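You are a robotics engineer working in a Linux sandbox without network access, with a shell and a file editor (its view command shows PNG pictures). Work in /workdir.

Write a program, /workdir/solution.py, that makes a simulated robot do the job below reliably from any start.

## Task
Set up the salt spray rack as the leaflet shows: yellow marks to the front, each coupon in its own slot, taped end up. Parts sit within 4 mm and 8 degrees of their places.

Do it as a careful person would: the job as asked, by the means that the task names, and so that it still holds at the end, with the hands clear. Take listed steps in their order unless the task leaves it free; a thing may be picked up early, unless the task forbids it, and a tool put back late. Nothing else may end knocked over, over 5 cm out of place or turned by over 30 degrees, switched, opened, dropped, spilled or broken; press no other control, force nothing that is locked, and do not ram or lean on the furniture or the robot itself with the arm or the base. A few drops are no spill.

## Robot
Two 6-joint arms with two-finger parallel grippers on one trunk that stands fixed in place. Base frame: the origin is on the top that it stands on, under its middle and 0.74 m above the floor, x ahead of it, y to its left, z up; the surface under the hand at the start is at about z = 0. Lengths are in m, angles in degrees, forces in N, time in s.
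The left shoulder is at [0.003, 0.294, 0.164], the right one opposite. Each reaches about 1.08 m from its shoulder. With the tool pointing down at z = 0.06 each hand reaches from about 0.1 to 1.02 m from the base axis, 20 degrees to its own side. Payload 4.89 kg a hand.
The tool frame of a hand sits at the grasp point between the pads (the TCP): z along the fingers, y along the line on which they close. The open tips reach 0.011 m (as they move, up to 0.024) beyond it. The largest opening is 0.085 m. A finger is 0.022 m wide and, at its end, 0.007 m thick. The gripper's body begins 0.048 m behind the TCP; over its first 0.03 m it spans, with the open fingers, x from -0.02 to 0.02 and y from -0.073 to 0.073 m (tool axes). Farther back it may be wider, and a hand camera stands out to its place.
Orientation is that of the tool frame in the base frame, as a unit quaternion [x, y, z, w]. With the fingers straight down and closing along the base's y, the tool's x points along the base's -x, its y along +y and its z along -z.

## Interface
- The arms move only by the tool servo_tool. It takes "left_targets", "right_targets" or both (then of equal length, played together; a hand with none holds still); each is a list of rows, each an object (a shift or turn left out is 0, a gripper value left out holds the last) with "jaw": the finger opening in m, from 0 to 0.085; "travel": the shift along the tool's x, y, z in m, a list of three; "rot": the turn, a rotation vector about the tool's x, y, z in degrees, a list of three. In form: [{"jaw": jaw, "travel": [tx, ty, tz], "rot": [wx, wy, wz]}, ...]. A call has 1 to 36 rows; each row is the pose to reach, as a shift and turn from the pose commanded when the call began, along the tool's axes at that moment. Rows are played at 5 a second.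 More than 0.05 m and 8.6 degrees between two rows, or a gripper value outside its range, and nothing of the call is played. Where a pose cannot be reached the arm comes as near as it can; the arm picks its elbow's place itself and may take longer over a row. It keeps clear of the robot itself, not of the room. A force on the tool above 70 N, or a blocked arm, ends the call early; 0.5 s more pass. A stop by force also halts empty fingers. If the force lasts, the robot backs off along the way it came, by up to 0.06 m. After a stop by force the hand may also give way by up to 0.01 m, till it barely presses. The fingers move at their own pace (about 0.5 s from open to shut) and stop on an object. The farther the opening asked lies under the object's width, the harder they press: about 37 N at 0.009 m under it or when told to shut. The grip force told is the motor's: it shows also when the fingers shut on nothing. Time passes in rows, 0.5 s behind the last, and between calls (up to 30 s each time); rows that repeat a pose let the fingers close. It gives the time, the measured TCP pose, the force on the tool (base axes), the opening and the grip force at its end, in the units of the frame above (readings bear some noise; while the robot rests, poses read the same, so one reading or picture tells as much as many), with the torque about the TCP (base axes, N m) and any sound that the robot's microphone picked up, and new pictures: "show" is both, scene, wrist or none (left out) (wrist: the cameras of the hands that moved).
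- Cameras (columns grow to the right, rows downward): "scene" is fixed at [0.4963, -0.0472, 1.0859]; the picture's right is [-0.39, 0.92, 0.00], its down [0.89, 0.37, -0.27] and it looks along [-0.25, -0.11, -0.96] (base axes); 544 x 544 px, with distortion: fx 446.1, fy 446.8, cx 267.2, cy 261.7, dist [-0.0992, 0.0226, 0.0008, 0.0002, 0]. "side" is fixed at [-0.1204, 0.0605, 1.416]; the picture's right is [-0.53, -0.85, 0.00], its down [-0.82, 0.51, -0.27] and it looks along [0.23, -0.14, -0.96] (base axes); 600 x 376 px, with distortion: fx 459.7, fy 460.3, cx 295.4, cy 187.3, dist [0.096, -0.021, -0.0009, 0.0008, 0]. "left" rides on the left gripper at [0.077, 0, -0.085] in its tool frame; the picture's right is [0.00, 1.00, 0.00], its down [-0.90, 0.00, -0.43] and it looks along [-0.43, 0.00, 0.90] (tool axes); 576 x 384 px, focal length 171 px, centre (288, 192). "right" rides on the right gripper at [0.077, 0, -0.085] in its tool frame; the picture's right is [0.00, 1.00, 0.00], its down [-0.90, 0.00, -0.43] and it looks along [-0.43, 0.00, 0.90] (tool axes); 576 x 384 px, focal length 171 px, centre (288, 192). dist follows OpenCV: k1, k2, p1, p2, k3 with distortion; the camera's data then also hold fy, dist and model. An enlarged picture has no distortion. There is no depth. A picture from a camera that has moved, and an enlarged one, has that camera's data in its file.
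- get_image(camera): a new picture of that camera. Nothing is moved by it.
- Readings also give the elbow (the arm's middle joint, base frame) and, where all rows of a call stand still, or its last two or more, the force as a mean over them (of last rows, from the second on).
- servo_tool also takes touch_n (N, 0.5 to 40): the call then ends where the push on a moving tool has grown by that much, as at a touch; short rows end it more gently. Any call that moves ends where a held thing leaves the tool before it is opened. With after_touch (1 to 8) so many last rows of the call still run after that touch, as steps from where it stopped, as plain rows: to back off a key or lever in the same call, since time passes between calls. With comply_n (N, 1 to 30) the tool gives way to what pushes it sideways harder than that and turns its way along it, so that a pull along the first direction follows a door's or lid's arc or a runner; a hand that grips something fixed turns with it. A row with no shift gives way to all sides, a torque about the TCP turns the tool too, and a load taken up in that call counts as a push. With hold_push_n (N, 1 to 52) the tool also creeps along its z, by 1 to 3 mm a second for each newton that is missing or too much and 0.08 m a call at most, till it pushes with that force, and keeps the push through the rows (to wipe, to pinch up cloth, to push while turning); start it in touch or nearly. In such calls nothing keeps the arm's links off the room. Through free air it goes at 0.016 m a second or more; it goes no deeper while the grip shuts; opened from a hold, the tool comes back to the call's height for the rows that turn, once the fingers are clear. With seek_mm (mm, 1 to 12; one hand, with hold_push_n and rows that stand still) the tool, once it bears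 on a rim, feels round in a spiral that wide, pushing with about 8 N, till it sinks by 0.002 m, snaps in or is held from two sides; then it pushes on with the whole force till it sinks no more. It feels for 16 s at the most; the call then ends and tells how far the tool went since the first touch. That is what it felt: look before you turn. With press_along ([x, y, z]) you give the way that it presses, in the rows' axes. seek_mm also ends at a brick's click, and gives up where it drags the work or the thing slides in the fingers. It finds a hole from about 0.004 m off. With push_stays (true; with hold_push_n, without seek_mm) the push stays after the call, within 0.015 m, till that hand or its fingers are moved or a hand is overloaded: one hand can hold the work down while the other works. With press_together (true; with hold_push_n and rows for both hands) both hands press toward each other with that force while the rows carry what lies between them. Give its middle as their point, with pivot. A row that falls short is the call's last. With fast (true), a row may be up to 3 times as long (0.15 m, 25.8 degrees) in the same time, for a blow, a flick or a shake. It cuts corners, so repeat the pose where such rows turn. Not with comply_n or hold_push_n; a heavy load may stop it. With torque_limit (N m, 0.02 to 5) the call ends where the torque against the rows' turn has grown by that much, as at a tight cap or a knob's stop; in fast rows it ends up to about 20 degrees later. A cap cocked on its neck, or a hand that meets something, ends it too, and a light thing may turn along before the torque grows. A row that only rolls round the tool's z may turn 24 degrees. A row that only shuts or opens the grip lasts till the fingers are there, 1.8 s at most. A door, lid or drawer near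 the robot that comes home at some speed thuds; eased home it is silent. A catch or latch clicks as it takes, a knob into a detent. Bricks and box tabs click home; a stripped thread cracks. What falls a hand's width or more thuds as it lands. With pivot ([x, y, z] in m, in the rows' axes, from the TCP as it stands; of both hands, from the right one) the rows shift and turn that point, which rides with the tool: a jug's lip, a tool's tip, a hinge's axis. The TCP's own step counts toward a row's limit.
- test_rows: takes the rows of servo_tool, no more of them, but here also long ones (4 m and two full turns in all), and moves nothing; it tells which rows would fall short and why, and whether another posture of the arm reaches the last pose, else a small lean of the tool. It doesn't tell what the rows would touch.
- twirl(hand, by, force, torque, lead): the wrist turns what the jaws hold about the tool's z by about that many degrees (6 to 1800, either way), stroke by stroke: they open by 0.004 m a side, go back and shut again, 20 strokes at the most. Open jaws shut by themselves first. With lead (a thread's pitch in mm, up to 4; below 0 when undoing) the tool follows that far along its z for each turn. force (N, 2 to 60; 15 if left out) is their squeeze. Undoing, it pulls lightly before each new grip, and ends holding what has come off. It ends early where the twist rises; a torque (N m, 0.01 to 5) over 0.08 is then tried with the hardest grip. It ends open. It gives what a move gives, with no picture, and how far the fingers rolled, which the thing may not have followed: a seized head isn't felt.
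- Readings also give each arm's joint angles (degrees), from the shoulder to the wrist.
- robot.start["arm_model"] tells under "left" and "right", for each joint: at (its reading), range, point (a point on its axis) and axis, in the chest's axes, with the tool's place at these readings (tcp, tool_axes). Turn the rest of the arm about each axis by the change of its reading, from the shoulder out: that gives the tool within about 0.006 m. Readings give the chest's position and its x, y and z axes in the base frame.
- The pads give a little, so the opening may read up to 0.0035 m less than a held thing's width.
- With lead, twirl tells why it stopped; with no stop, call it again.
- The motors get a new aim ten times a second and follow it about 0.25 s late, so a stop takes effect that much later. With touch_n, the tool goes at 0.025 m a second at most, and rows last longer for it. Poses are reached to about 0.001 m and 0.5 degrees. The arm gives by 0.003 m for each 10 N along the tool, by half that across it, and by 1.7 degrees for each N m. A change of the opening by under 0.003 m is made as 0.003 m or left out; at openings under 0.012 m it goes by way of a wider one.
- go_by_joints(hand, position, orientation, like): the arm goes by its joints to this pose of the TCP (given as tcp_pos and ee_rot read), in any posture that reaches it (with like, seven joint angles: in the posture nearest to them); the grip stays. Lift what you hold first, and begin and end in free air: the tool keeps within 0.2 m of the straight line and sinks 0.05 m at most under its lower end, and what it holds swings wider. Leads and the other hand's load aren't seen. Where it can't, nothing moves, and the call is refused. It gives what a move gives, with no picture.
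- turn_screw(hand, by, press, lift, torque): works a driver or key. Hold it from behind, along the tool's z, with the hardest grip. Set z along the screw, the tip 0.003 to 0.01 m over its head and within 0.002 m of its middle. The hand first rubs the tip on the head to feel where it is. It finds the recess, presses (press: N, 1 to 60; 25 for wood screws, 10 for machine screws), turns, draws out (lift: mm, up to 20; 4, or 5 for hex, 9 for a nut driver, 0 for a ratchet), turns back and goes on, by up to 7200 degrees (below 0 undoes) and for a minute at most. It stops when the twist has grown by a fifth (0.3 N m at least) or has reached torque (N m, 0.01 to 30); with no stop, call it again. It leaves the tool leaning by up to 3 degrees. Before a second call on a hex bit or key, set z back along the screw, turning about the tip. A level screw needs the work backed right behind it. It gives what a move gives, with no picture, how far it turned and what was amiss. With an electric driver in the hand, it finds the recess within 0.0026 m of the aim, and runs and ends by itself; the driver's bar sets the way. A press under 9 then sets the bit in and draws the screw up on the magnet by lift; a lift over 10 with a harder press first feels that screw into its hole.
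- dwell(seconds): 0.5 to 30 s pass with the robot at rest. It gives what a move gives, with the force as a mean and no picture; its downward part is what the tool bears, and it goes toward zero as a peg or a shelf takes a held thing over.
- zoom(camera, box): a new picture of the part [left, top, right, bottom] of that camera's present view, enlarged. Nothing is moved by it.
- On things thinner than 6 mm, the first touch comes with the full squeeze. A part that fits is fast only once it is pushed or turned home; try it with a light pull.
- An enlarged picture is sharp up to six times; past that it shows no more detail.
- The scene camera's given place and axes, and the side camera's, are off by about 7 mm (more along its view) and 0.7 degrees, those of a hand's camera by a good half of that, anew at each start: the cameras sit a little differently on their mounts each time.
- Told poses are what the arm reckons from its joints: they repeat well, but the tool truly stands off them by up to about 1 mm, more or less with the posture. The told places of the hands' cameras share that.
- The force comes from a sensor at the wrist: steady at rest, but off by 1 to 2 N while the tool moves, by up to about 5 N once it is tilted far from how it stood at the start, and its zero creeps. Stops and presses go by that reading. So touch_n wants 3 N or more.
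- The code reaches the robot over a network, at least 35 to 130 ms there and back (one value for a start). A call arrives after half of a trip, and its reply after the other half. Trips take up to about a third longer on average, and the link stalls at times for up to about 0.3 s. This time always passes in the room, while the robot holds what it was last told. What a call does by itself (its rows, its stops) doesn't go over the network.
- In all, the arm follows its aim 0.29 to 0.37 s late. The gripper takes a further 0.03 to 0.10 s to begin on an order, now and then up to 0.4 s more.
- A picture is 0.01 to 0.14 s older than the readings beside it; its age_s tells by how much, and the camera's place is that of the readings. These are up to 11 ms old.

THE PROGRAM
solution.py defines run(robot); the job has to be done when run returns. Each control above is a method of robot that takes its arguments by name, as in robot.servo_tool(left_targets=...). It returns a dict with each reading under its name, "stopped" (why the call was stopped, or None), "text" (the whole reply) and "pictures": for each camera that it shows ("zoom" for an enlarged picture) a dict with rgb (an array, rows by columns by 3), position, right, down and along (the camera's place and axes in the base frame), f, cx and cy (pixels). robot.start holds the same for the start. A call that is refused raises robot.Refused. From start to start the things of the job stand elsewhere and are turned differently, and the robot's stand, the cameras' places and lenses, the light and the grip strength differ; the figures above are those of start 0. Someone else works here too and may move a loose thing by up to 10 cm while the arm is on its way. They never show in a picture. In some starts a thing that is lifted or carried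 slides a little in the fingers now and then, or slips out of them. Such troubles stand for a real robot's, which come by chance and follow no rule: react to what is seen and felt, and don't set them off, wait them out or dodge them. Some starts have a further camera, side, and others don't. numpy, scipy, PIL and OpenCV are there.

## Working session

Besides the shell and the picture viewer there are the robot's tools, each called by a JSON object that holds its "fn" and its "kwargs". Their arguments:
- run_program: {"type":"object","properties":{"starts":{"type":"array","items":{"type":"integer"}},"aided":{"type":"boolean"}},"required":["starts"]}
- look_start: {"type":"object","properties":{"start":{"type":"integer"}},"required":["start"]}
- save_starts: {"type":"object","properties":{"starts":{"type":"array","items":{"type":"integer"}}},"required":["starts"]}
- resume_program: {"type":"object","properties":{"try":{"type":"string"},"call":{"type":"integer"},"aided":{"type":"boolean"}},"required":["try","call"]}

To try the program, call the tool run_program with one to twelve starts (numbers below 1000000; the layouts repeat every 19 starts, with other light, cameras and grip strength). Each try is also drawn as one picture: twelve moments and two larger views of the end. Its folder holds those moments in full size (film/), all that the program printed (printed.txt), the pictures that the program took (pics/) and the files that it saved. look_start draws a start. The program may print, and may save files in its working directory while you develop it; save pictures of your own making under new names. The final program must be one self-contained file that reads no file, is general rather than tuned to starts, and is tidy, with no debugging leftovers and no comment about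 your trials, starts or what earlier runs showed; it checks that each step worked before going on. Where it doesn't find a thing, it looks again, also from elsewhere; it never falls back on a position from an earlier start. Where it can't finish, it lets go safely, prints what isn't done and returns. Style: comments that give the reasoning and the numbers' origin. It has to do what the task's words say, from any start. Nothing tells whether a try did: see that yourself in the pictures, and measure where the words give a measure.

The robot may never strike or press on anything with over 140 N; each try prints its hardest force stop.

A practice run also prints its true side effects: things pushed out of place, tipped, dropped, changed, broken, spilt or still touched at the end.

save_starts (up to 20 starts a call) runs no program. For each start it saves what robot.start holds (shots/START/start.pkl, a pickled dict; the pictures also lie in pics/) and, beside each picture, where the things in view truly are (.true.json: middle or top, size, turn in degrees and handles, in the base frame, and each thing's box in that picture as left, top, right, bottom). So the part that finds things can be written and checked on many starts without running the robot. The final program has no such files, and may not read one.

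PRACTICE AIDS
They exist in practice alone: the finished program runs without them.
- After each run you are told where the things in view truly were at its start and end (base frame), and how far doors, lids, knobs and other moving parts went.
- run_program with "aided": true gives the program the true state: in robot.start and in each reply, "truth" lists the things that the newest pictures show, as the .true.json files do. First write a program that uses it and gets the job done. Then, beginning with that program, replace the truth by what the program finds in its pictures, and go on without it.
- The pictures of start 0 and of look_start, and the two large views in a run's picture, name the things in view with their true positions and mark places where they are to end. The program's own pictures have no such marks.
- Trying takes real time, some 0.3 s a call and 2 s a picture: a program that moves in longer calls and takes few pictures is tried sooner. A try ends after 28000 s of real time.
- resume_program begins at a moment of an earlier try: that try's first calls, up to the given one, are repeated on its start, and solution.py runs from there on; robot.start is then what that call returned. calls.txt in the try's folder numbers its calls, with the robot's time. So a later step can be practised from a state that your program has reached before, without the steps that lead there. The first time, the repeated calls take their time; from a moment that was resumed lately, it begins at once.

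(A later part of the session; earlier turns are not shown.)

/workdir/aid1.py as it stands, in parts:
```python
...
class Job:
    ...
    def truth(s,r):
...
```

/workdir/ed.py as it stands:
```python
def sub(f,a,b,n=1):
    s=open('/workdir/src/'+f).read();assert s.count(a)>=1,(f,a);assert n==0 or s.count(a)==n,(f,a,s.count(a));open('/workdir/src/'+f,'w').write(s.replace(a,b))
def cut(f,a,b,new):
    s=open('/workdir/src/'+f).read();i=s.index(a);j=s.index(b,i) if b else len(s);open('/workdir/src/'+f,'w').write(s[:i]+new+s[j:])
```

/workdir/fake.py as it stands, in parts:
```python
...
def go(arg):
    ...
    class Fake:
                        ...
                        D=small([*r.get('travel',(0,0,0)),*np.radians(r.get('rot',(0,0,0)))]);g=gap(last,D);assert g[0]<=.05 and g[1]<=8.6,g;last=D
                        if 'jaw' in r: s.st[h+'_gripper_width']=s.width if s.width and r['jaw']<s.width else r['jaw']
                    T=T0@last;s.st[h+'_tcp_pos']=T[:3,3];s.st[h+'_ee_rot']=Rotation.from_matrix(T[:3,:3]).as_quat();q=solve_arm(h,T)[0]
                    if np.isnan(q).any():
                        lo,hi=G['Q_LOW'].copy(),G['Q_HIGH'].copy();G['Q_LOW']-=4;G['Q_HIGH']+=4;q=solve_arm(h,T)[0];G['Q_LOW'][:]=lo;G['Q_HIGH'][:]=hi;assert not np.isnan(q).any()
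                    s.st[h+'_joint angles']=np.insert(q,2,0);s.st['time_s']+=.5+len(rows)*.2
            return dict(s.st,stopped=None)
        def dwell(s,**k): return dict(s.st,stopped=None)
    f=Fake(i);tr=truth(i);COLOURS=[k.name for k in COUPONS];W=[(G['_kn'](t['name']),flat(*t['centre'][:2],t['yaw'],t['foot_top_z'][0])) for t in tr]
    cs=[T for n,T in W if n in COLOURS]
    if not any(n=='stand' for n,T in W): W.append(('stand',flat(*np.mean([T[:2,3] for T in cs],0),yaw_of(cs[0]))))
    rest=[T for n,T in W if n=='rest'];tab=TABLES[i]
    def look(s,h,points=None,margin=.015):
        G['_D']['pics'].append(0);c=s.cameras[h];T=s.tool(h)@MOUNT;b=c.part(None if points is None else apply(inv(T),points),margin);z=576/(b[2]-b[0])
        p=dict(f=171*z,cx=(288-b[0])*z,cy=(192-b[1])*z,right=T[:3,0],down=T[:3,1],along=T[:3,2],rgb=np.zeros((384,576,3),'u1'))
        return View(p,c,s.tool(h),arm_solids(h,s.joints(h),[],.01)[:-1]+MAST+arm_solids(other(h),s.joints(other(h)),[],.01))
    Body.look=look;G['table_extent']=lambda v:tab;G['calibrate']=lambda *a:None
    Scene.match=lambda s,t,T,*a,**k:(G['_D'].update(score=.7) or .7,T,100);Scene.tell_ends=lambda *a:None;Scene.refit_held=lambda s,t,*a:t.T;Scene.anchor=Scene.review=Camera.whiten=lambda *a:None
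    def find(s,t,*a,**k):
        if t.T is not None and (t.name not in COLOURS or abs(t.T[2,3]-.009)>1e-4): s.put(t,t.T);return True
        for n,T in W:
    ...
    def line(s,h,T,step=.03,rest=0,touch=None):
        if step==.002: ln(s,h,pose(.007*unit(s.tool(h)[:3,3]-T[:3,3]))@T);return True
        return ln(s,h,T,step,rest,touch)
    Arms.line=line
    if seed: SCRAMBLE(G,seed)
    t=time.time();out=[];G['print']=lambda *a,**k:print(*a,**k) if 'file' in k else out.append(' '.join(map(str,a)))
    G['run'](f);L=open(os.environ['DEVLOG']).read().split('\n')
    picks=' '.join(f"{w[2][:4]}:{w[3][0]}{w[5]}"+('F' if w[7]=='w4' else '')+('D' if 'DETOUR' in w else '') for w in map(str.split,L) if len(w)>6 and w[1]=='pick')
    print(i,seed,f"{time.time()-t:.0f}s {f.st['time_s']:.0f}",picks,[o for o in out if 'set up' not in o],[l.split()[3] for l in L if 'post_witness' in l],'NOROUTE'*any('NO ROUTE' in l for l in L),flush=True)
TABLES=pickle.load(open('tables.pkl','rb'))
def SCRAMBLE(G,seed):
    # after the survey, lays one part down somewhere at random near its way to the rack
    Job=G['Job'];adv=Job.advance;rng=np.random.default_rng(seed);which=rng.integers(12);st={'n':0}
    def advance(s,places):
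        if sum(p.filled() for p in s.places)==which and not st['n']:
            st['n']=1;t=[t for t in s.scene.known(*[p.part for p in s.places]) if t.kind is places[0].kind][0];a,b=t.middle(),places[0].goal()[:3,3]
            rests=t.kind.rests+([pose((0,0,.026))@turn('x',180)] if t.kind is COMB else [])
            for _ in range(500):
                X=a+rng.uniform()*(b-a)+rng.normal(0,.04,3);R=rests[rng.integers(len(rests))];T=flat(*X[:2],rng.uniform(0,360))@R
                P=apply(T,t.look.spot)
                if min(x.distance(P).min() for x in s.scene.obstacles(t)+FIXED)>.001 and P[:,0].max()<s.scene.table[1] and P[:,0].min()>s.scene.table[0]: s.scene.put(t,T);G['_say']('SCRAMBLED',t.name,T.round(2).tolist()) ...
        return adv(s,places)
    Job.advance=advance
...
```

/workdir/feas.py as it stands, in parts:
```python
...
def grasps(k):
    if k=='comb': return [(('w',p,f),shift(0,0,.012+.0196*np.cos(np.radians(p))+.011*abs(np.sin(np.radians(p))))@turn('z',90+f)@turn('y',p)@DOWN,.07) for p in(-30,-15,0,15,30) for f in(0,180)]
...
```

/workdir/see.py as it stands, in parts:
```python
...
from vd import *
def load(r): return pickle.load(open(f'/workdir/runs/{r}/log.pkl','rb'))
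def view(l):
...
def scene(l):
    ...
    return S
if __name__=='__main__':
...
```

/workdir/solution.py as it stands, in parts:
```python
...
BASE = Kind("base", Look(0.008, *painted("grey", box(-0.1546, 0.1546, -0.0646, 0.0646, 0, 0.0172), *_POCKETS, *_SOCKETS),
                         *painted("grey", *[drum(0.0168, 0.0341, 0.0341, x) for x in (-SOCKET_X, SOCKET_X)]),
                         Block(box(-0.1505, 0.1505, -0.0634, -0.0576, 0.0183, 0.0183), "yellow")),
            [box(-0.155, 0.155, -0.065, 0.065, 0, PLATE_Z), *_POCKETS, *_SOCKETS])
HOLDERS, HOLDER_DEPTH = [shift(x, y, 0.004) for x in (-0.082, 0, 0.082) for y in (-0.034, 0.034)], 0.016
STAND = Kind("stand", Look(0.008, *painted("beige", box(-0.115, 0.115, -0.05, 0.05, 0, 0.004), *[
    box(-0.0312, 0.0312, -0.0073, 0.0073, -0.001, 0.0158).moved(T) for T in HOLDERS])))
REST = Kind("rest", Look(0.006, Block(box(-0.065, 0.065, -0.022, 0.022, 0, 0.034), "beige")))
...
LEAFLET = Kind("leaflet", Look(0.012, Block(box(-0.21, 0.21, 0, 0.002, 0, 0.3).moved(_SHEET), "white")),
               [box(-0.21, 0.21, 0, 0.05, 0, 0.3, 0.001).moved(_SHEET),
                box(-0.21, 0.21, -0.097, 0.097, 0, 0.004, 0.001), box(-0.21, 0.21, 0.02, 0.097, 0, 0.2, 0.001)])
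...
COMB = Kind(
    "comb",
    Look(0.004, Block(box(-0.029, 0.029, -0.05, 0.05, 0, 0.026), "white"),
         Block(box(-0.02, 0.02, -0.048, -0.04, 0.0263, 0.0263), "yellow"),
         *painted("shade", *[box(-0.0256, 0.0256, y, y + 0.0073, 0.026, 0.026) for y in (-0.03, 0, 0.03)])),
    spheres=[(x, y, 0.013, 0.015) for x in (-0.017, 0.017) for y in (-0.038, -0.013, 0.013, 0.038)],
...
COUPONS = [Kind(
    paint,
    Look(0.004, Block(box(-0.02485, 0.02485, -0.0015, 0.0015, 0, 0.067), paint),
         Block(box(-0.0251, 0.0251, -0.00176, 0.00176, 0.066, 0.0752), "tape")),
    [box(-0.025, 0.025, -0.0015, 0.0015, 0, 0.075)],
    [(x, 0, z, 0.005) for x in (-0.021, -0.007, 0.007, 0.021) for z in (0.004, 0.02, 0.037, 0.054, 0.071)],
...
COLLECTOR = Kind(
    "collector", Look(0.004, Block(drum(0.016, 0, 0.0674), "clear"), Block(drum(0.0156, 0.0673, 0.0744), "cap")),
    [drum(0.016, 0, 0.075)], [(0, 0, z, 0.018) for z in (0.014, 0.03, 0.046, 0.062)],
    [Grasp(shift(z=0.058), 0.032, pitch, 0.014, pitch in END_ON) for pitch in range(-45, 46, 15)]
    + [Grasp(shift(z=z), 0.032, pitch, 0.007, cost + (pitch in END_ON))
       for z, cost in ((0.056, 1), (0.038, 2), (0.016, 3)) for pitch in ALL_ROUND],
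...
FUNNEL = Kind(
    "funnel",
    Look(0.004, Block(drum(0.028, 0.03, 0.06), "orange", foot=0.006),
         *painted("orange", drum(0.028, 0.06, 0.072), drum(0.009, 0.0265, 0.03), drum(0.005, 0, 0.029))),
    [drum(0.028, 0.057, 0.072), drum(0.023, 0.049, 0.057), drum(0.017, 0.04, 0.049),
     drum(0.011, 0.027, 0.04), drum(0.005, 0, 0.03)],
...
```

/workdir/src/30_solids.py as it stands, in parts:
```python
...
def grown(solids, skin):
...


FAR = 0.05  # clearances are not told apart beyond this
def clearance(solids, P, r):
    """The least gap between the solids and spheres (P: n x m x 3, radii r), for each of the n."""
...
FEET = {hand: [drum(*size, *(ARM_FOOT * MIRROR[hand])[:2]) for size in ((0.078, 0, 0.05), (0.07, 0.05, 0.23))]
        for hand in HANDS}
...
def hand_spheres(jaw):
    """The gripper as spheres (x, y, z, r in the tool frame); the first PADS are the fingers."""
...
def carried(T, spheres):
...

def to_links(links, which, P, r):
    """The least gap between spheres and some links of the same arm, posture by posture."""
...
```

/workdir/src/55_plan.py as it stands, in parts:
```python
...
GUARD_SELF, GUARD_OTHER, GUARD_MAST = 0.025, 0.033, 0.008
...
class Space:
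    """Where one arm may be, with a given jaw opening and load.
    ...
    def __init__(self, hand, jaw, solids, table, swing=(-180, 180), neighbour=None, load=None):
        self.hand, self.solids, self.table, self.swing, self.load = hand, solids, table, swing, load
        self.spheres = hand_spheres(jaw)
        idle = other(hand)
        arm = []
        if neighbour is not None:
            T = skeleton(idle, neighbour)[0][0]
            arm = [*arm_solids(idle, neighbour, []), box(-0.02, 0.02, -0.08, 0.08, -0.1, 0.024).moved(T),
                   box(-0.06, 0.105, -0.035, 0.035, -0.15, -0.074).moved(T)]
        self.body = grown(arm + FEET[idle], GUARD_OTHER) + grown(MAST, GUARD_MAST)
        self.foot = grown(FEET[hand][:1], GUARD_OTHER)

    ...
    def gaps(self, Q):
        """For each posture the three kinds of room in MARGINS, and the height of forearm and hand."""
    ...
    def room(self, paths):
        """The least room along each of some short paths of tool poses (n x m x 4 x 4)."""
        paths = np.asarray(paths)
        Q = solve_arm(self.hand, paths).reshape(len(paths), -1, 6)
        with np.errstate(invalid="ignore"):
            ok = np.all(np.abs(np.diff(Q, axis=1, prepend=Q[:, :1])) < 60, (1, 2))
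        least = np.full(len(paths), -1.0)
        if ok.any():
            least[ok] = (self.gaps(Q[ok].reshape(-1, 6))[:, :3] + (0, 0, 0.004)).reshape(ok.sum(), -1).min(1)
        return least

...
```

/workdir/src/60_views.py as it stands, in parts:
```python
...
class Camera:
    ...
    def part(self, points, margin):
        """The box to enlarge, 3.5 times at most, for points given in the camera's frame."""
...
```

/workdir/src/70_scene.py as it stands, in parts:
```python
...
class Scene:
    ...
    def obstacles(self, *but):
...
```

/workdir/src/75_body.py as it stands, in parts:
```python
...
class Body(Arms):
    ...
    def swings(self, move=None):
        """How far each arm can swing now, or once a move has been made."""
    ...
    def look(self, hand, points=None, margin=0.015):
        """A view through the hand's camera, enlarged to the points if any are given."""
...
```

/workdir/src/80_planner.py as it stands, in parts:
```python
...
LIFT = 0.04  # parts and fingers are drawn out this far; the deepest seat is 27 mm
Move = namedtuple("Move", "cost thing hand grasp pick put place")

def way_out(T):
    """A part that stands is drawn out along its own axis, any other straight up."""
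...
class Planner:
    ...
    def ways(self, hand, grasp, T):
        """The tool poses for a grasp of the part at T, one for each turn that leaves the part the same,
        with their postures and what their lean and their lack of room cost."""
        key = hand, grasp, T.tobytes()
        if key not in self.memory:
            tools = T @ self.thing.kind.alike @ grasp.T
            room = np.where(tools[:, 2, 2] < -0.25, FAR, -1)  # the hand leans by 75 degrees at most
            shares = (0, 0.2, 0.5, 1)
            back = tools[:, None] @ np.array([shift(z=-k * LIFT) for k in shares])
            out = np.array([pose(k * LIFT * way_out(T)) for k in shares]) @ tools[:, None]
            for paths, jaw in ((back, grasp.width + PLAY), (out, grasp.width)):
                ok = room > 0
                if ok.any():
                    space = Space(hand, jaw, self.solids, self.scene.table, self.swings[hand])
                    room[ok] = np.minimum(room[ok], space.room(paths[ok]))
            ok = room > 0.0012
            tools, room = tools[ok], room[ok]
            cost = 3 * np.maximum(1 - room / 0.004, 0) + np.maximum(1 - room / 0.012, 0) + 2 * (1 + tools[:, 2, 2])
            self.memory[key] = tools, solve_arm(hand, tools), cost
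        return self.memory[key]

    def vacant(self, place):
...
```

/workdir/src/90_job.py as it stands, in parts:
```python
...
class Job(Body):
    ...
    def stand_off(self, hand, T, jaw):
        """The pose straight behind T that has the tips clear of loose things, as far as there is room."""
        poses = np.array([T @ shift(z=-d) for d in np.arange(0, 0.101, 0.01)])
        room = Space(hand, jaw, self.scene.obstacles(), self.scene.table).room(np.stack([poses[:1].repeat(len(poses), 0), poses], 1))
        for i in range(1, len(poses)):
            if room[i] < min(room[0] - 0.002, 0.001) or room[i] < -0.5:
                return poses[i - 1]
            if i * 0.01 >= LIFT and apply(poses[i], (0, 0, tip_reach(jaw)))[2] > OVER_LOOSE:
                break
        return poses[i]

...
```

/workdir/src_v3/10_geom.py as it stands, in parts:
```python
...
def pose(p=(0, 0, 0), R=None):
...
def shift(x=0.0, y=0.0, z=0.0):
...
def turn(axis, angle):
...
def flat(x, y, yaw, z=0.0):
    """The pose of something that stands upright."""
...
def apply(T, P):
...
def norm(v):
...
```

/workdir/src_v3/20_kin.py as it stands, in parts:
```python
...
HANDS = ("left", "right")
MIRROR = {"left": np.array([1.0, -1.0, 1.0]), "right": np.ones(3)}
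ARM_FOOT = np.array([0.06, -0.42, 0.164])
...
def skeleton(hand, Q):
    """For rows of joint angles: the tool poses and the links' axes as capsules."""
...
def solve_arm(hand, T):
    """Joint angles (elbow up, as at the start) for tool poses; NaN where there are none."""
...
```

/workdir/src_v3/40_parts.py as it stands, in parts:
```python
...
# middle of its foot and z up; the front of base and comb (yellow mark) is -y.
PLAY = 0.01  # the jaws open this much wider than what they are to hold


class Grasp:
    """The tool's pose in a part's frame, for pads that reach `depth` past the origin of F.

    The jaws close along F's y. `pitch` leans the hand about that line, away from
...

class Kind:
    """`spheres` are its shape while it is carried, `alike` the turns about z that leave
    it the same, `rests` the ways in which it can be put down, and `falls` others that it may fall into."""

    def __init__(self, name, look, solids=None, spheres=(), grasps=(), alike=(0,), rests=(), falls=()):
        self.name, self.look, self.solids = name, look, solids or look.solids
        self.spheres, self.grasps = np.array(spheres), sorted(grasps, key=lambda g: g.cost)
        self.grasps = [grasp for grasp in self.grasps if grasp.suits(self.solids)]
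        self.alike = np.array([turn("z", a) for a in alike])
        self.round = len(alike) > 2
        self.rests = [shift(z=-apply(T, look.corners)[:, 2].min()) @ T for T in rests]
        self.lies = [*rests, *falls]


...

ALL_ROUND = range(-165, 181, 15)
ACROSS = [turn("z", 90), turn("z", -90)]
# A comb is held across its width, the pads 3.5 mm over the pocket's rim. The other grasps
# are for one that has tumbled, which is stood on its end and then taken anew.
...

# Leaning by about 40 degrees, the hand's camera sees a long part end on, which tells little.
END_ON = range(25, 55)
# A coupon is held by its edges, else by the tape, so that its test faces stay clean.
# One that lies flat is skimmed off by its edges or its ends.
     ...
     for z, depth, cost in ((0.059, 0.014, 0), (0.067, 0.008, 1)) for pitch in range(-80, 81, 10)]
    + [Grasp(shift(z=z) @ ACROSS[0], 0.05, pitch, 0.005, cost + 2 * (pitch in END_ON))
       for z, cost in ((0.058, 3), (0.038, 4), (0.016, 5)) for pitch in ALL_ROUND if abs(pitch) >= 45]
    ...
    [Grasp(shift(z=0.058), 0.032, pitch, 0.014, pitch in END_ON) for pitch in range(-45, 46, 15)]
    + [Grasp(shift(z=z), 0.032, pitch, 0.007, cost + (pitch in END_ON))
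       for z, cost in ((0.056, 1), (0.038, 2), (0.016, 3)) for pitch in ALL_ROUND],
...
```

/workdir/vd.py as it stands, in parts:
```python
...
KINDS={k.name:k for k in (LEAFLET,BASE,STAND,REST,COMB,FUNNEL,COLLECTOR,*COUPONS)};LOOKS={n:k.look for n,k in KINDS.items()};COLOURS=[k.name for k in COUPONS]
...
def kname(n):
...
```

```bash
cd /workdir && export OMP_NUM_THREADS=1 && cat >> why2.py <<'E'
for gi in (45,36,58,21):
  g=t.kind.grasps[gi];hand='left'
  for a in t.kind.alike:
    T=t.T@a@g.T;Q=solve_arm(hand,[T@shift(z=-k*LIFT) for k in (0,.2,.5,1)]+[pose(k*LIFT*way_out(t.T))@T for k in (0,.2,.5,1)])
    if np.isnan(Q).any(): continue
    TT,links=skeleton(hand,Q);H,hr=carried(TT,hand_spheres(g.width+PLAY));sp=Space(hand,.06,[],S.table)
    print(gi,T[:3,3]*1e3,T[:3,2]*10,'foot',clearance(sp.foot,H,hr)*1e3,'self',(to_links(links,(0,1,2,4),H,hr)-GUARD_SELF)*1e3)
E
python3 why2.py 018_start9 98 black | tail -8
```

```text
  g97 cost 6.7 w0.004 lean 45 [-10.4  46.5  -5.2]
  g10 cost 1.7 w0.050 lean 21 [ 40.7  50.  -11.6]
  g83 cost 6.2 w0.004 lean 30 [ 24.5  50.  -13.9]
  g86 cost 6.2 w0.004 lean 30 [ 33.3  50.  -13.9]
45 [181.3 407.5  69.8] [-8.6 -1.5 -4.9] foot [-8.1 -0.1 11.9 31.9 -8.1 -4.   2.7 18. ] self [ 1.4  8.4 18.9 25.   1.4  1.5  1.7  0.3]
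36 [178.8 407.1  73.1] [-7.1 -1.2 -7. ] foot [-9.5 -1.5 10.5 30.5 -9.5 -3.7  4.7 20. ] self [-0.4  5.4 14.  25.  -0.4 -0.2 -0.  -4.4]
58 [178.5 407.   53.1] [-7.1 -1.2 -7. ] foot [-16.7 -10.7  -0.3  18.5 -16.7 -15.7  -9.5   4.7] self [ 0.6  5.6 13.7 25.   0.6 -0.2 -0.4 -0. ]
21 [177.6 406.8  79.2] [-7.6 -1.3 -6.3] foot [-6.   1.9 13.9 33.9 -6.  -0.9  7.5 24.2] self [-2.   4.2 13.5 25.  -2.  -1.9 -1.7 -8.5]
```

```bash
cd /workdir && export OMP_NUM_THREADS=1 && python3 - <<'E'
from vd import *
best={}
for i in range(19):
    for t in truth(i):
        k=kname(t['name']);T=flat(*t['centre'][:2],t['yaw'],t['foot_top_z'][0])
        if k in COLOURS: k2='coupon'
        else: k2=k
        P=apply(T,KINDS[k].look.corners);P=np.vstack([P,apply(T,KINDS[k].look.rim)])
        d=min(norm(P[:,:2]-(ARM_FOOT*MIRROR[h])[:2]).min() for h in HANDS);m=norm(P[:,:2]).min()
        best.setdefault(k2,[]).append((round(d*1e3),round(m*1e3),i,round(t['centre'][0]*1e3)))
for k,v in best.items(): print(k,'foot',[(a,i) for a,b,i,x in sorted(v)[:5]],'mast',sorted((b,i) for a,b,i,x in v)[:4],'x',min(x for *_,x in v),max(x for *_,x in v))
E
ls shots | tr '\n' ' '; python3 - <<'E'
import pickle,numpy as np
a=pickle.load(open('/workdir/runs/006_start22/log.pkl','rb'));b=pickle.load(open('/workdir/runs/018_start3/log.pkl','rb'))
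ta=a[3]['truth'];tb=b[3]['truth']
print([(t['name'][:10],t['centre'],t['yaw']) for t in ta][:6]);print([(k,x['centre'],x['yaw']) for k,v in tb.items() for x in v][:8])
E
```

```text
coupon foot [(102, 9), (114, 2), (130, 16), (136, 9), (145, 16)] mast [(145, 2), (192, 0), (192, 0), (200, 2)] x 86 460
collector foot [(108, 16), (110, 9), (128, 15), (133, 12), (134, 11)] mast [(150, 4), (198, 1), (217, 14), (243, 17)] x 114 594
funnel foot [(106, 0), (123, 6), (164, 1), (164, 7), (174, 3)] mast [(128, 17), (140, 4), (172, 8), (259, 1)] x 33 602
rest foot [(278, 0), (282, 2), (328, 7), (328, 11), (328, 16)] mast [(399, 1), (399, 4), (399, 8), (399, 13)] x 360 411
leaflet foot [(422, 1), (425, 2), (426, 14), (428, 0), (434, 7)] mast [(436, 18), (446, 2), (450, 13), (455, 1)] x 549 628
base foot [(119, 17), (130, 8), (138, 1), (171, 0), (175, 14)] mast [(65, 6), (68, 15), (98, 9), (111, 14)] x 133 365
comb foot [(100, 10), (115, 2), (129, 15), (152, 6), (155, 9)] mast [(69, 17), (77, 0), (90, 16), (98, 18)] x 1 526
stand foot [(139, 14), (141, 6), (149, 8), (162, 3), (176, 18)] mast [(312, 7), (345, 3), (353, 15), (368, 11)] x 247 395
0 1 10 11 12 13 14 15 16 17 18 2 3 4 5 6 7 8 9 [('salt rack ', [0.282, 0.061, 0.017], -86.0), ('brass test', [0.304, 0.381, 0.042], -93.0), ('black test', [0.241, 0.467, 0.042], -93.0), ('red test c', [0.3, 0.3, 0.042], -93.0), ('green test', [0.232, 0.303, 0.042], -93.0), ('nickel tes', [0.309, 0.463, 0.042], -93.0)]
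[('base', [0.282, 0.061, 0.017], -86.0), ('brass', [0.304, 0.381, 0.042], -93.0), ('black', [0.241, 0.467, 0.042], -93.0), ('red', [0.3, 0.3, 0.042], -93.0), ('green', [0.232, 0.303, 0.042], -93.0), ('nickel', [0.309, 0.463, 0.042], -93.0), ('purple', [0.236, 0.385, 0.042], -93.0), ('comb', [0.422, -0.117, 0.013], -2.0)]
```

```bash
cd /workdir && export OMP_NUM_THREADS=1 && python3 - <<'E'
from ed import *
sub('55_plan.py','''        self.foot = grown(FEET[hand][:1], GUARD_OTHER)''','''        self.foot = grown(FEET[hand], GUARD_OTHER)''')
sub('40_parts.py','''class Kind:''','''def shy_grasps(z, width):
    """Grasps of an upright part, z up, with the pads drawn back from its far side, for where that has no room."""
    return [Grasp(shift(0, np.sign(pitch) * back, z) @ ACROSS[0], width, pitch, 0.008, cost + 2 * (pitch in END_ON))
            for back, cost in ((0.004, 2), (0.007, 3)) for pitch in range(-50, 51, 10) if pitch]


class Kind:''')
sub('40_parts.py','''ALL_ROUND = range(-165, 181, 15)
ACROSS = [turn("z", 90), turn("z", -90)]
''','')
sub('40_parts.py','''# Leaning by about 40 degrees, the hand's camera sees a long part end on, which tells little.
END_ON = range(25, 55)
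''','')
sub('40_parts.py','''what they are to hold
''','''what they are to hold
ALL_ROUND = range(-165, 181, 15)
ACROSS = [turn("z", 90), turn("z", -90)]
# Leaning by about 40 degrees, the hand's camera sees a long part end on, which tells little.
END_ON = range(25, 55)
''')
sub('40_parts.py','''    + [Grasp(shift(z=z) @ ACROSS[0], 0.05, pitch, 0.005,''','''    + shy_grasps(0.067, 0.05)
    + [Grasp(shift(z=z) @ ACROSS[0], 0.05, pitch, 0.005,''')
sub('40_parts.py','''    + [Grasp(shift(z=z), 0.032, pitch, 0.007,''','''    + shy_grasps(0.064, 0.032)
    + [Grasp(shift(z=z), 0.032, pitch, 0.007,''')
E
python3 why2.py 018_start9 98 black | head -20; python3 - <<'E'
from vd import *
import pickle
TB=pickle.load(open('tables.pkl','rb'))
for i in range(19):
    d={}
    for t in truth(i): d.setdefault(kname(t['name']),[]).append((round(t['centre'][0]*1e3),round(t['centre'][1]*1e3),round(t['yaw'])))
    cs=np.array([d[c][0] for c in COLOURS])
    print(i,np.round(TB[i],2),'L',d['leaflet'][0],'B',d['base'][0],'S',cs.mean(0).round(),'R',d['rest'][0],'C',d['comb'],'K',[x[:2] for x in d['collector']],'F',[x[:2] for x in d['funnel']])
E
```

```text
[167.1 405.   41.6] -80.00533737347763
left (np.float64(-366.1), np.float64(311.9))
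  g116 cost 6.7 w0.050 lean 51 [14.8 50.  -0.5]
  g57 cost 4.7 w0.050 lean 51 [14.8 50.  -0.5]
  g48 cost 4.3 w0.050 lean 41 [23.2 50.  -0.9]
  g105 cost 6.3 w0.050 lean 41 [23.2 50.  -0.9]
  g41 cost 3.7 w0.050 lean 51 [16.5 50.  -3.5]
  g85 cost 5.7 w0.050 lean 51 [16.5 50.  -3.5]
  g71 cost 5.3 w0.050 lean 41 [25.5 50.  -3.9]
  g31 cost 3.3 w0.050 lean 41 [25.5 50.  -3.9]
right (np.float64(-294.1), np.float64(383.9))
  g29 cost 3.0 w0.050 lean 31 [33.4 50.  -4.1]
  g38 cost 3.7 w0.050 lean 21 [38.8 50.  -4.8]
  g120 cost 6.7 w0.004 lean 45 [24.1 46.5 -5.2]
  g132 cost 7.2 w0.004 lean 60 [-5.2  1.7 -3.8]
  g23 cost 2.7 w0.050 lean 21 [40.7 50.  -7.7]
  g15 cost 2.0 w0.050 lean 31 [36.6 50.  -8.1]
  g96 cost 6.0 w0.004 lean 60 [ 1.4  5.2 -9.6]
  g117 cost 6.7 w0.004 lean 45 [-10.4  46.5  -5.2]
58 [178.1 406.9  82.1] [-5.1 -0.9 -8.6] foot [-26.3 -22.4 -16.6  -5.3 -26.3 -26.2 -26.  -21. ] self [-29.6 -22.2 -11.    3.  -29.6 -25.  -17.3 -21. ]
0 [-0.05  0.69 -0.78  0.56] L (567, -88, -90) B (234, -136, -88) S [162. 164. -54.] R (360, -410, -90) C [(1, -135, -27), (260, -638, -72)] K [(240, -415), (502, -520)] F [(114, -297), (383, -165)]
1 [-0.05  0.76 -0.54  0.81] L (566, 255, -95) B (210, 181, 165) S [326. 492. -92.] R (410, -160, -90) C [(164, -36, 50), (448, -18, -99)] K [(127, -172), (594, -80)] F [(195, -283), (287, 5)]
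2 [-0.05  0.7  -0.67  0.53] L (549, 81, -94) B (315, 4, -101) S [141. 208. -90.] R (360, -310, -90) C [(108, -92, -47), (130, -279, -141)] K [(315, -482), (523, -262)] F [(252, -285), (456, -408)]
3 [-0.05  0.75 -0.62  0.72] L (595, 68, -90) B (282, 61, -86) S [270. 383. -93.] R (410, -260, -90) C [(400, -425, 68), (422, -117, -2)] K [(247, -185), (298, -148)] F [(184, -260), (427, 94)]
4 [-0.07  0.75 -0.54  0.8 ] L (618, 111, -92) B (285, 154, -89) S [ 332.  492. -112.] R (410, -160, -90) C [(170, -124, -147), (461, -336, -108)] K [(138, 93), (301, -43)] F [(33, -165), (449, -12)]
5 [-0.05  0.74 -0.67  0.66] L (594, 74, -89) B (264, 8, -90) S [ 252.  338. -106.] R (410, -310, -90) C [(135, -28, -12), (298, -349, -95)] K [(208, -516), (414, -485)] F [(395, -57), (428, 84)]
6 [-0.05  0.75 -0.63  0.71] L (591, 11, -92) B (229, 35, -145) S [304. 356. -58.] R (410, -260, -90) C [(75, -211, -40), (302, -335, -164)] K [(229, -227), (286, -457)] F [(202, -369), (602, -286)]
7 [-0.05  0.75 -0.72  0.6 ] L (597, -91, -98) B (277, -37, -179) S [318. 181. -52.] R (410, -360, -90) C [(48, -169, 177), (299, -197, -120)] K [(288, -446), (315, -320)] F [(220, -313), (304, -549)]
8 [-0.05  0.75 -0.52  0.81] L (613, 150, -87) B (208, 186, -16) S [261. 444. -93.] R (410, -160, -90) C [(209, -37, 173), (526, -153, -39)] K [(317, -43), (468, 147)] F [(57, -192), (399, -58)]
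9 [-0.05  0.75 -0.64  0.71] L (600, 150, -95) B (163, 13, 101) S [216. 331. -80.] R (410, -260, -90) C [(267, -384, 56), (382, -21, 7)] K [(114, -306), (344, -142)] F [(356, -242), (499, -202)]
10 [-0.05  0.74 -0.63  0.7 ] L (596, 32, -81) B (266, 42, -92) S [ 364.  398. -121.] R (411, -248, -82) C [(187, -338, -109), (232, -183, -109)] K [(297, -270), (479, -247)] F [(399, -160), (408, -56)]
11 [-0.05  0.75 -0.72  0.6 ] L (591, -10, -93) B (267, -67, -91) S [359. 264. -75.] R (410, -360, -90) C [(67, -177, 174), (329, -547, 112)] K [(208, -442), (425, -232)] F [(422, 16), (554, -330)]
12 [-0.05  0.75 -0.64  0.7 ] L (628, -1, -89) B (254, 25, -89) S [316. 346. -77.] R (410, -260, -90) C [(253, -208, 172), (430, -83, -22)] K [(137, -292), (270, -422)] F [(437, -383), (440, 51)]
13 [-0.05  0.74 -0.53  0.8 ] L (585, 195, -101) B (193, 60, -88) S [ 327.  462. -111.] R (410, -160, -90) C [(135, -187, -2), (361, 247, -40)] K [(204, -330), (303, -178)] F [(340, -10), (489, -184)]Traceback (most recent call last):
  File "<stdin>", line 8, in <module>
KeyError: 'rest'
```

```bash
cd /workdir && export OMP_NUM_THREADS=1 && python3 - <<'E'
from ed import *
sub('40_parts.py','shy_grasps(0.067, 0.05)','shy_grasps(0.062, 0.05)')
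sub('40_parts.py','shy_grasps(0.064, 0.032)','shy_grasps(0.062, 0.032)')
sub('55_plan.py','''        """The least room along each of some short paths of tool poses (n x m x 4 x 4)."""''','''        """The least room to things and beyond the guard, along each of some short paths of tool poses."""''')
sub('55_plan.py','''        least = np.full(len(paths), -1.0)
        if ok.any():
            least[ok] = (self.gaps(Q[ok].reshape(-1, 6))[:, :3] + (0, 0, 0.004)).reshape(ok.sum(), -1).min(1)
        return least''','''        least = np.full((len(paths), 2), -1.0)
        if ok.any():
            hand, arm, body, _ = self.gaps(Q[ok].reshape(-1, 6)).reshape(ok.sum(), -1, 4).min(1).T
            least[ok] = np.column_stack([np.minimum(hand, arm), body])
        return least''')
cut('80_planner.py','''            room = np.where(tools''','''        return self.memory[key]''','''            shares = (0, 0.2, 0.5, 1)
            back = tools[:, None] @ np.array([shift(z=-k * LIFT) for k in shares])
            out = np.array([pose(k * LIFT * way_out(T)) for k in shares]) @ tools[:, None]
            ok, room = tools[:, 2, 2] < -0.25, np.full((len(tools), 2), FAR)  # the hand leans by 75 degrees at most
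            for paths, jaw in ((back, grasp.width + PLAY), (out, grasp.width)):
                if ok.any():
                    space = Space(hand, jaw, self.solids, self.scene.table, self.swings[hand])
                    room[ok] = np.minimum(room[ok], space.room(paths[ok]))
                    ok &= np.all(room > LEAST_ROOM, 1)
            tools, (things, guard) = tools[ok], room[ok].T
            cost = (np.interp(things, (0, 0.004, 0.012), (4, 0.7, 0)) + 2 * (1 + tools[:, 2, 2])
                    + np.interp(guard, (-0.008, 0, 0.008), (8, 0.7, 0)))
            self.memory[key] = tools, solve_arm(hand, tools), cost
''')
sub('80_planner.py','''Move = namedtuple''','''# Things must not be brushed. The guard only holds the hand back, which at worst leaves less of the pads on the part.
LEAST_ROOM = (0.0012, -0.008)
Move = namedtuple''')
cut('90_job.py','''        room = Space(hand, jaw, self.scene.obstacles()''','''            if i * 0.01''','''        paths = [(T, behind) for behind in poses]
        room = (Space(hand, jaw, self.scene.obstacles(), self.scene.table).room(paths) + (0, 0.004)).min(1)
        for i in range(1, len(poses)):
            if room[i] < min(room[0] - 0.002, 0.001) or room[i] < -0.5:
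                return poses[i - 1]
''')
E
./mk.sh devtail.py; python3 - <<'E'
from vd import *
import pickle
TB=pickle.load(open('tables.pkl','rb'))
for i in range(14,19):
    d={}
    for t in truth(i): d.setdefault(kname(t['name']),[]).append((round(t['centre'][0]*1e3),round(t['centre'][1]*1e3),round(t['yaw'])))
    cs=np.array([d[c][0] for c in COLOURS if c in d])
    print(i,np.round(TB[i],2),'L',d.get('leaflet'),'B',d['base'][0],'S',cs.mean(0).round(),'R',d.get('rest'),'C',d['comb'],'K',[x[:2] for x in d['collector']],'F',[x[:2] for x in d['funnel']])
E
time python3 fake.py 2 9 14 17 16 0 2>&1 | tail -40 | cut -c1-330
```

```text
2271 solution.py
14 [-0.05  0.69 -0.58  0.76] L [(562, 89, -91)] B (152, 186, 4) S [247. 448. -84.] R None C [(149, -162, -86), (379, -69, 45)] K [(233, -8), (418, -235)] F [(306, -402), (313, -255)]
15 [-0.05  0.75 -0.67  0.66] L [(612, -20, -88)] B (133, 4, -93) S [302. 353. -84.] R [(410, -310, -90)] C [(218, -332, 110), (398, -46, -69)] K [(188, -485), (580, -268)] F [(304, -186), (448, -163)]
16 [-0.05  0.76 -0.73  0.59] L [(591, -49, -83)] B (365, -48, -86) S [172. 209. -69.] R [(410, -360, -90)] C [(78, -117, -142), (288, -344, -166)] K [(184, -416), (485, -331)] F [(403, -565), (507, -450)]
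17 [-0.05  0.76 -0.53  0.82] L [(600, 37, -88)] B (171, 245, 5) S [ 395.  490. -114.] R [(410, -160, -90)] C [(19, -116, 135), (287, -240, -101)] K [(259, -10), (272, -114)] F [(137, 74), (315, 74)]
18 [-0.05  0.74 -0.57  0.75] L [(580, 202, -104)] B (311, 83, -91) S [302. 435. -65.] R [(410, -210, -90)] C [(131, 65, 59), (174, -147, -125)] K [(256, -357), (324, -317)] F [(470, -83), (548, -259)]
2 0 16s 505 comb:r2.2 comb:l3.1 red:r0.5 purp:r0.6 nick:r0.7 blac:r5.9F bras:r0.4 gree:r0.5 coll:r0.3 coll:r1.0 funn:l0.4 funn:r0.8 [] ['True'] NOROUTE
9 0 18s 528 comb:l1.6 comb:l2.1 red:r1.0 purp:r1.4 nick:r0.9 blac:l12.2 gree:r0.6 bras:r0.8 coll:r0.3 coll:r3.1 funn:r0.4 funn:r0.5 [] [] NOROUTE
14 0 21s 676 comb:r1.7 comb:l2.1 purp:r1.0 red:r1.3 nick:r6.5F blac:r8.2F gree:r0.4 bras:r1.1 coll:r0.4 coll:l0.9 funn:r0.8 funn:l1.2 [] ['True', 'False'] NOROUTE
17 0 31s 552 comb:r2.2 comb:l6.1 purp:l2.0 blac:l8.4D red:r3.4 blac:r7.1F nick:r8.8F gree:r0.5 bras:r6.5F coll:r0.5 coll:r1.1 funn:r0.3 funn:r0.3 [] ['False', 'True', 'False'] NOROUTE
16 0 17s 489 comb:l1.6 comb:l1.8 red:r0.5 purp:r0.6 nick:r1.2 blac:r5.5F bras:r0.5 gree:r0.5 coll:r0.3 coll:r3.8 funn:r0.4 funn:r0.9 [] ['True'] 
0 0 18s 544 comb:r1.7 comb:r2.3 red:r0.5 purp:r0.7 blac:r0.7 nick:r0.8 gree:r0.6 bras:r0.6 coll:l0.4 coll:r0.9 funn:l0.3 funn:l2.0 [] [] NOROUTE
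real	1m8.440s
user	2m3.388s
sys	0m0.506s
```

```bash
cd /workdir && export OMP_NUM_THREADS=1 && python3 - <<'E'
s=open('fake.py').read()
s=s.replace("f=Fake(i);tr=truth(i);","f=Fake(i%19);tr=truth(i%19);")
s=s.replace("tab=TABLES[i]\n","tab=TABLES[i%19]\n    if i>=100: W,tab=LAYOUT(i)\n")
s=s.replace("def SCRAMBLE(","""def LAYOUT(i):
    rng=np.random.default_rng(i);U=rng.uniform;N=rng.normal
    while True:
        yr=U(-.78,-.52);far=rng.choice([.70,.75,.75,.75]);c=yr+.667;W=[];S=[]
        def add(k,gen,room=.025):
            for _ in range(60):
                T=gen();P=apply(T,np.vstack([k.look.rim,k.look.spot]));P[:,2]=.005
                if min(norm(P[:,:2]-(ARM_FOOT*MIRROR[h])[:2]).min() for h in HANDS)<.1 or norm(P[:,:2]).min()<.065 or P[:,0].min()<-.04: continue
                if k is not LEAFLET and (P[:,0].max()>far-.08 or P[:,1].min()<yr+.08 or P[:,1].max()>yr+1.26): continue
                if any(cv2.pointPolygonTest(h,tuple(map(float,p[:2])),True)>-room for h in S for p in P[::3]): continue
                Q=apply(T,[(a,b,0) for a in(-.21,.21) for b in(-.097,.097)]) if k is LEAFLET else P
                S.append(cv2.convexHull(Q[:,:2].astype('f4')));W.append((k.name,T));return True
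            return False
        ok=add(REST,lambda:flat(far-.34,yr+.365,-90)) and add(LEAFLET,lambda:flat(far-.15+N()*.015,c+.04+N()*.07,-91+N()*6),.01)
        ok=ok and add(BASE,lambda:flat(U(.13,.37),c+N()*.06,-90+N()*6 if U()<.6 else U(-180,180)))
        ok=ok and add(STAND,lambda:flat(U(.14,.4),c+.31+N()*.05,-90+U(-38,38)))
        if not ok: continue
        T=W[-1][1]
        for k,H in zip(rng.permutation(6),HOLDERS): W.append((COUPONS[k].name,T@H))
        if all(add(k,lambda:flat(U(0,.6),U(yr+.13,c+.15),U(-180,180))) for k in (COMB,COMB,COLLECTOR,COLLECTOR,FUNNEL,FUNNEL)):
            return W,np.array([-.05,far,yr,yr+1.335])
def SCRAMBLE(""")
s=s.replace("[o for o in out if 'set up' not in o]","dict(Counter(o for o in out if 'set up' not in o))").replace(",'NOROUTE'*any('NO ROUTE' in l for l in L)","")
open('fake.py','w').write(s)
E
(timeout 3000 python3 fake.py $(seq 100 159) > v/rand1.txt 2>&1 &) ; sleep 5; cp solution.py v/sol_019.py
```

```text
(no output)
```

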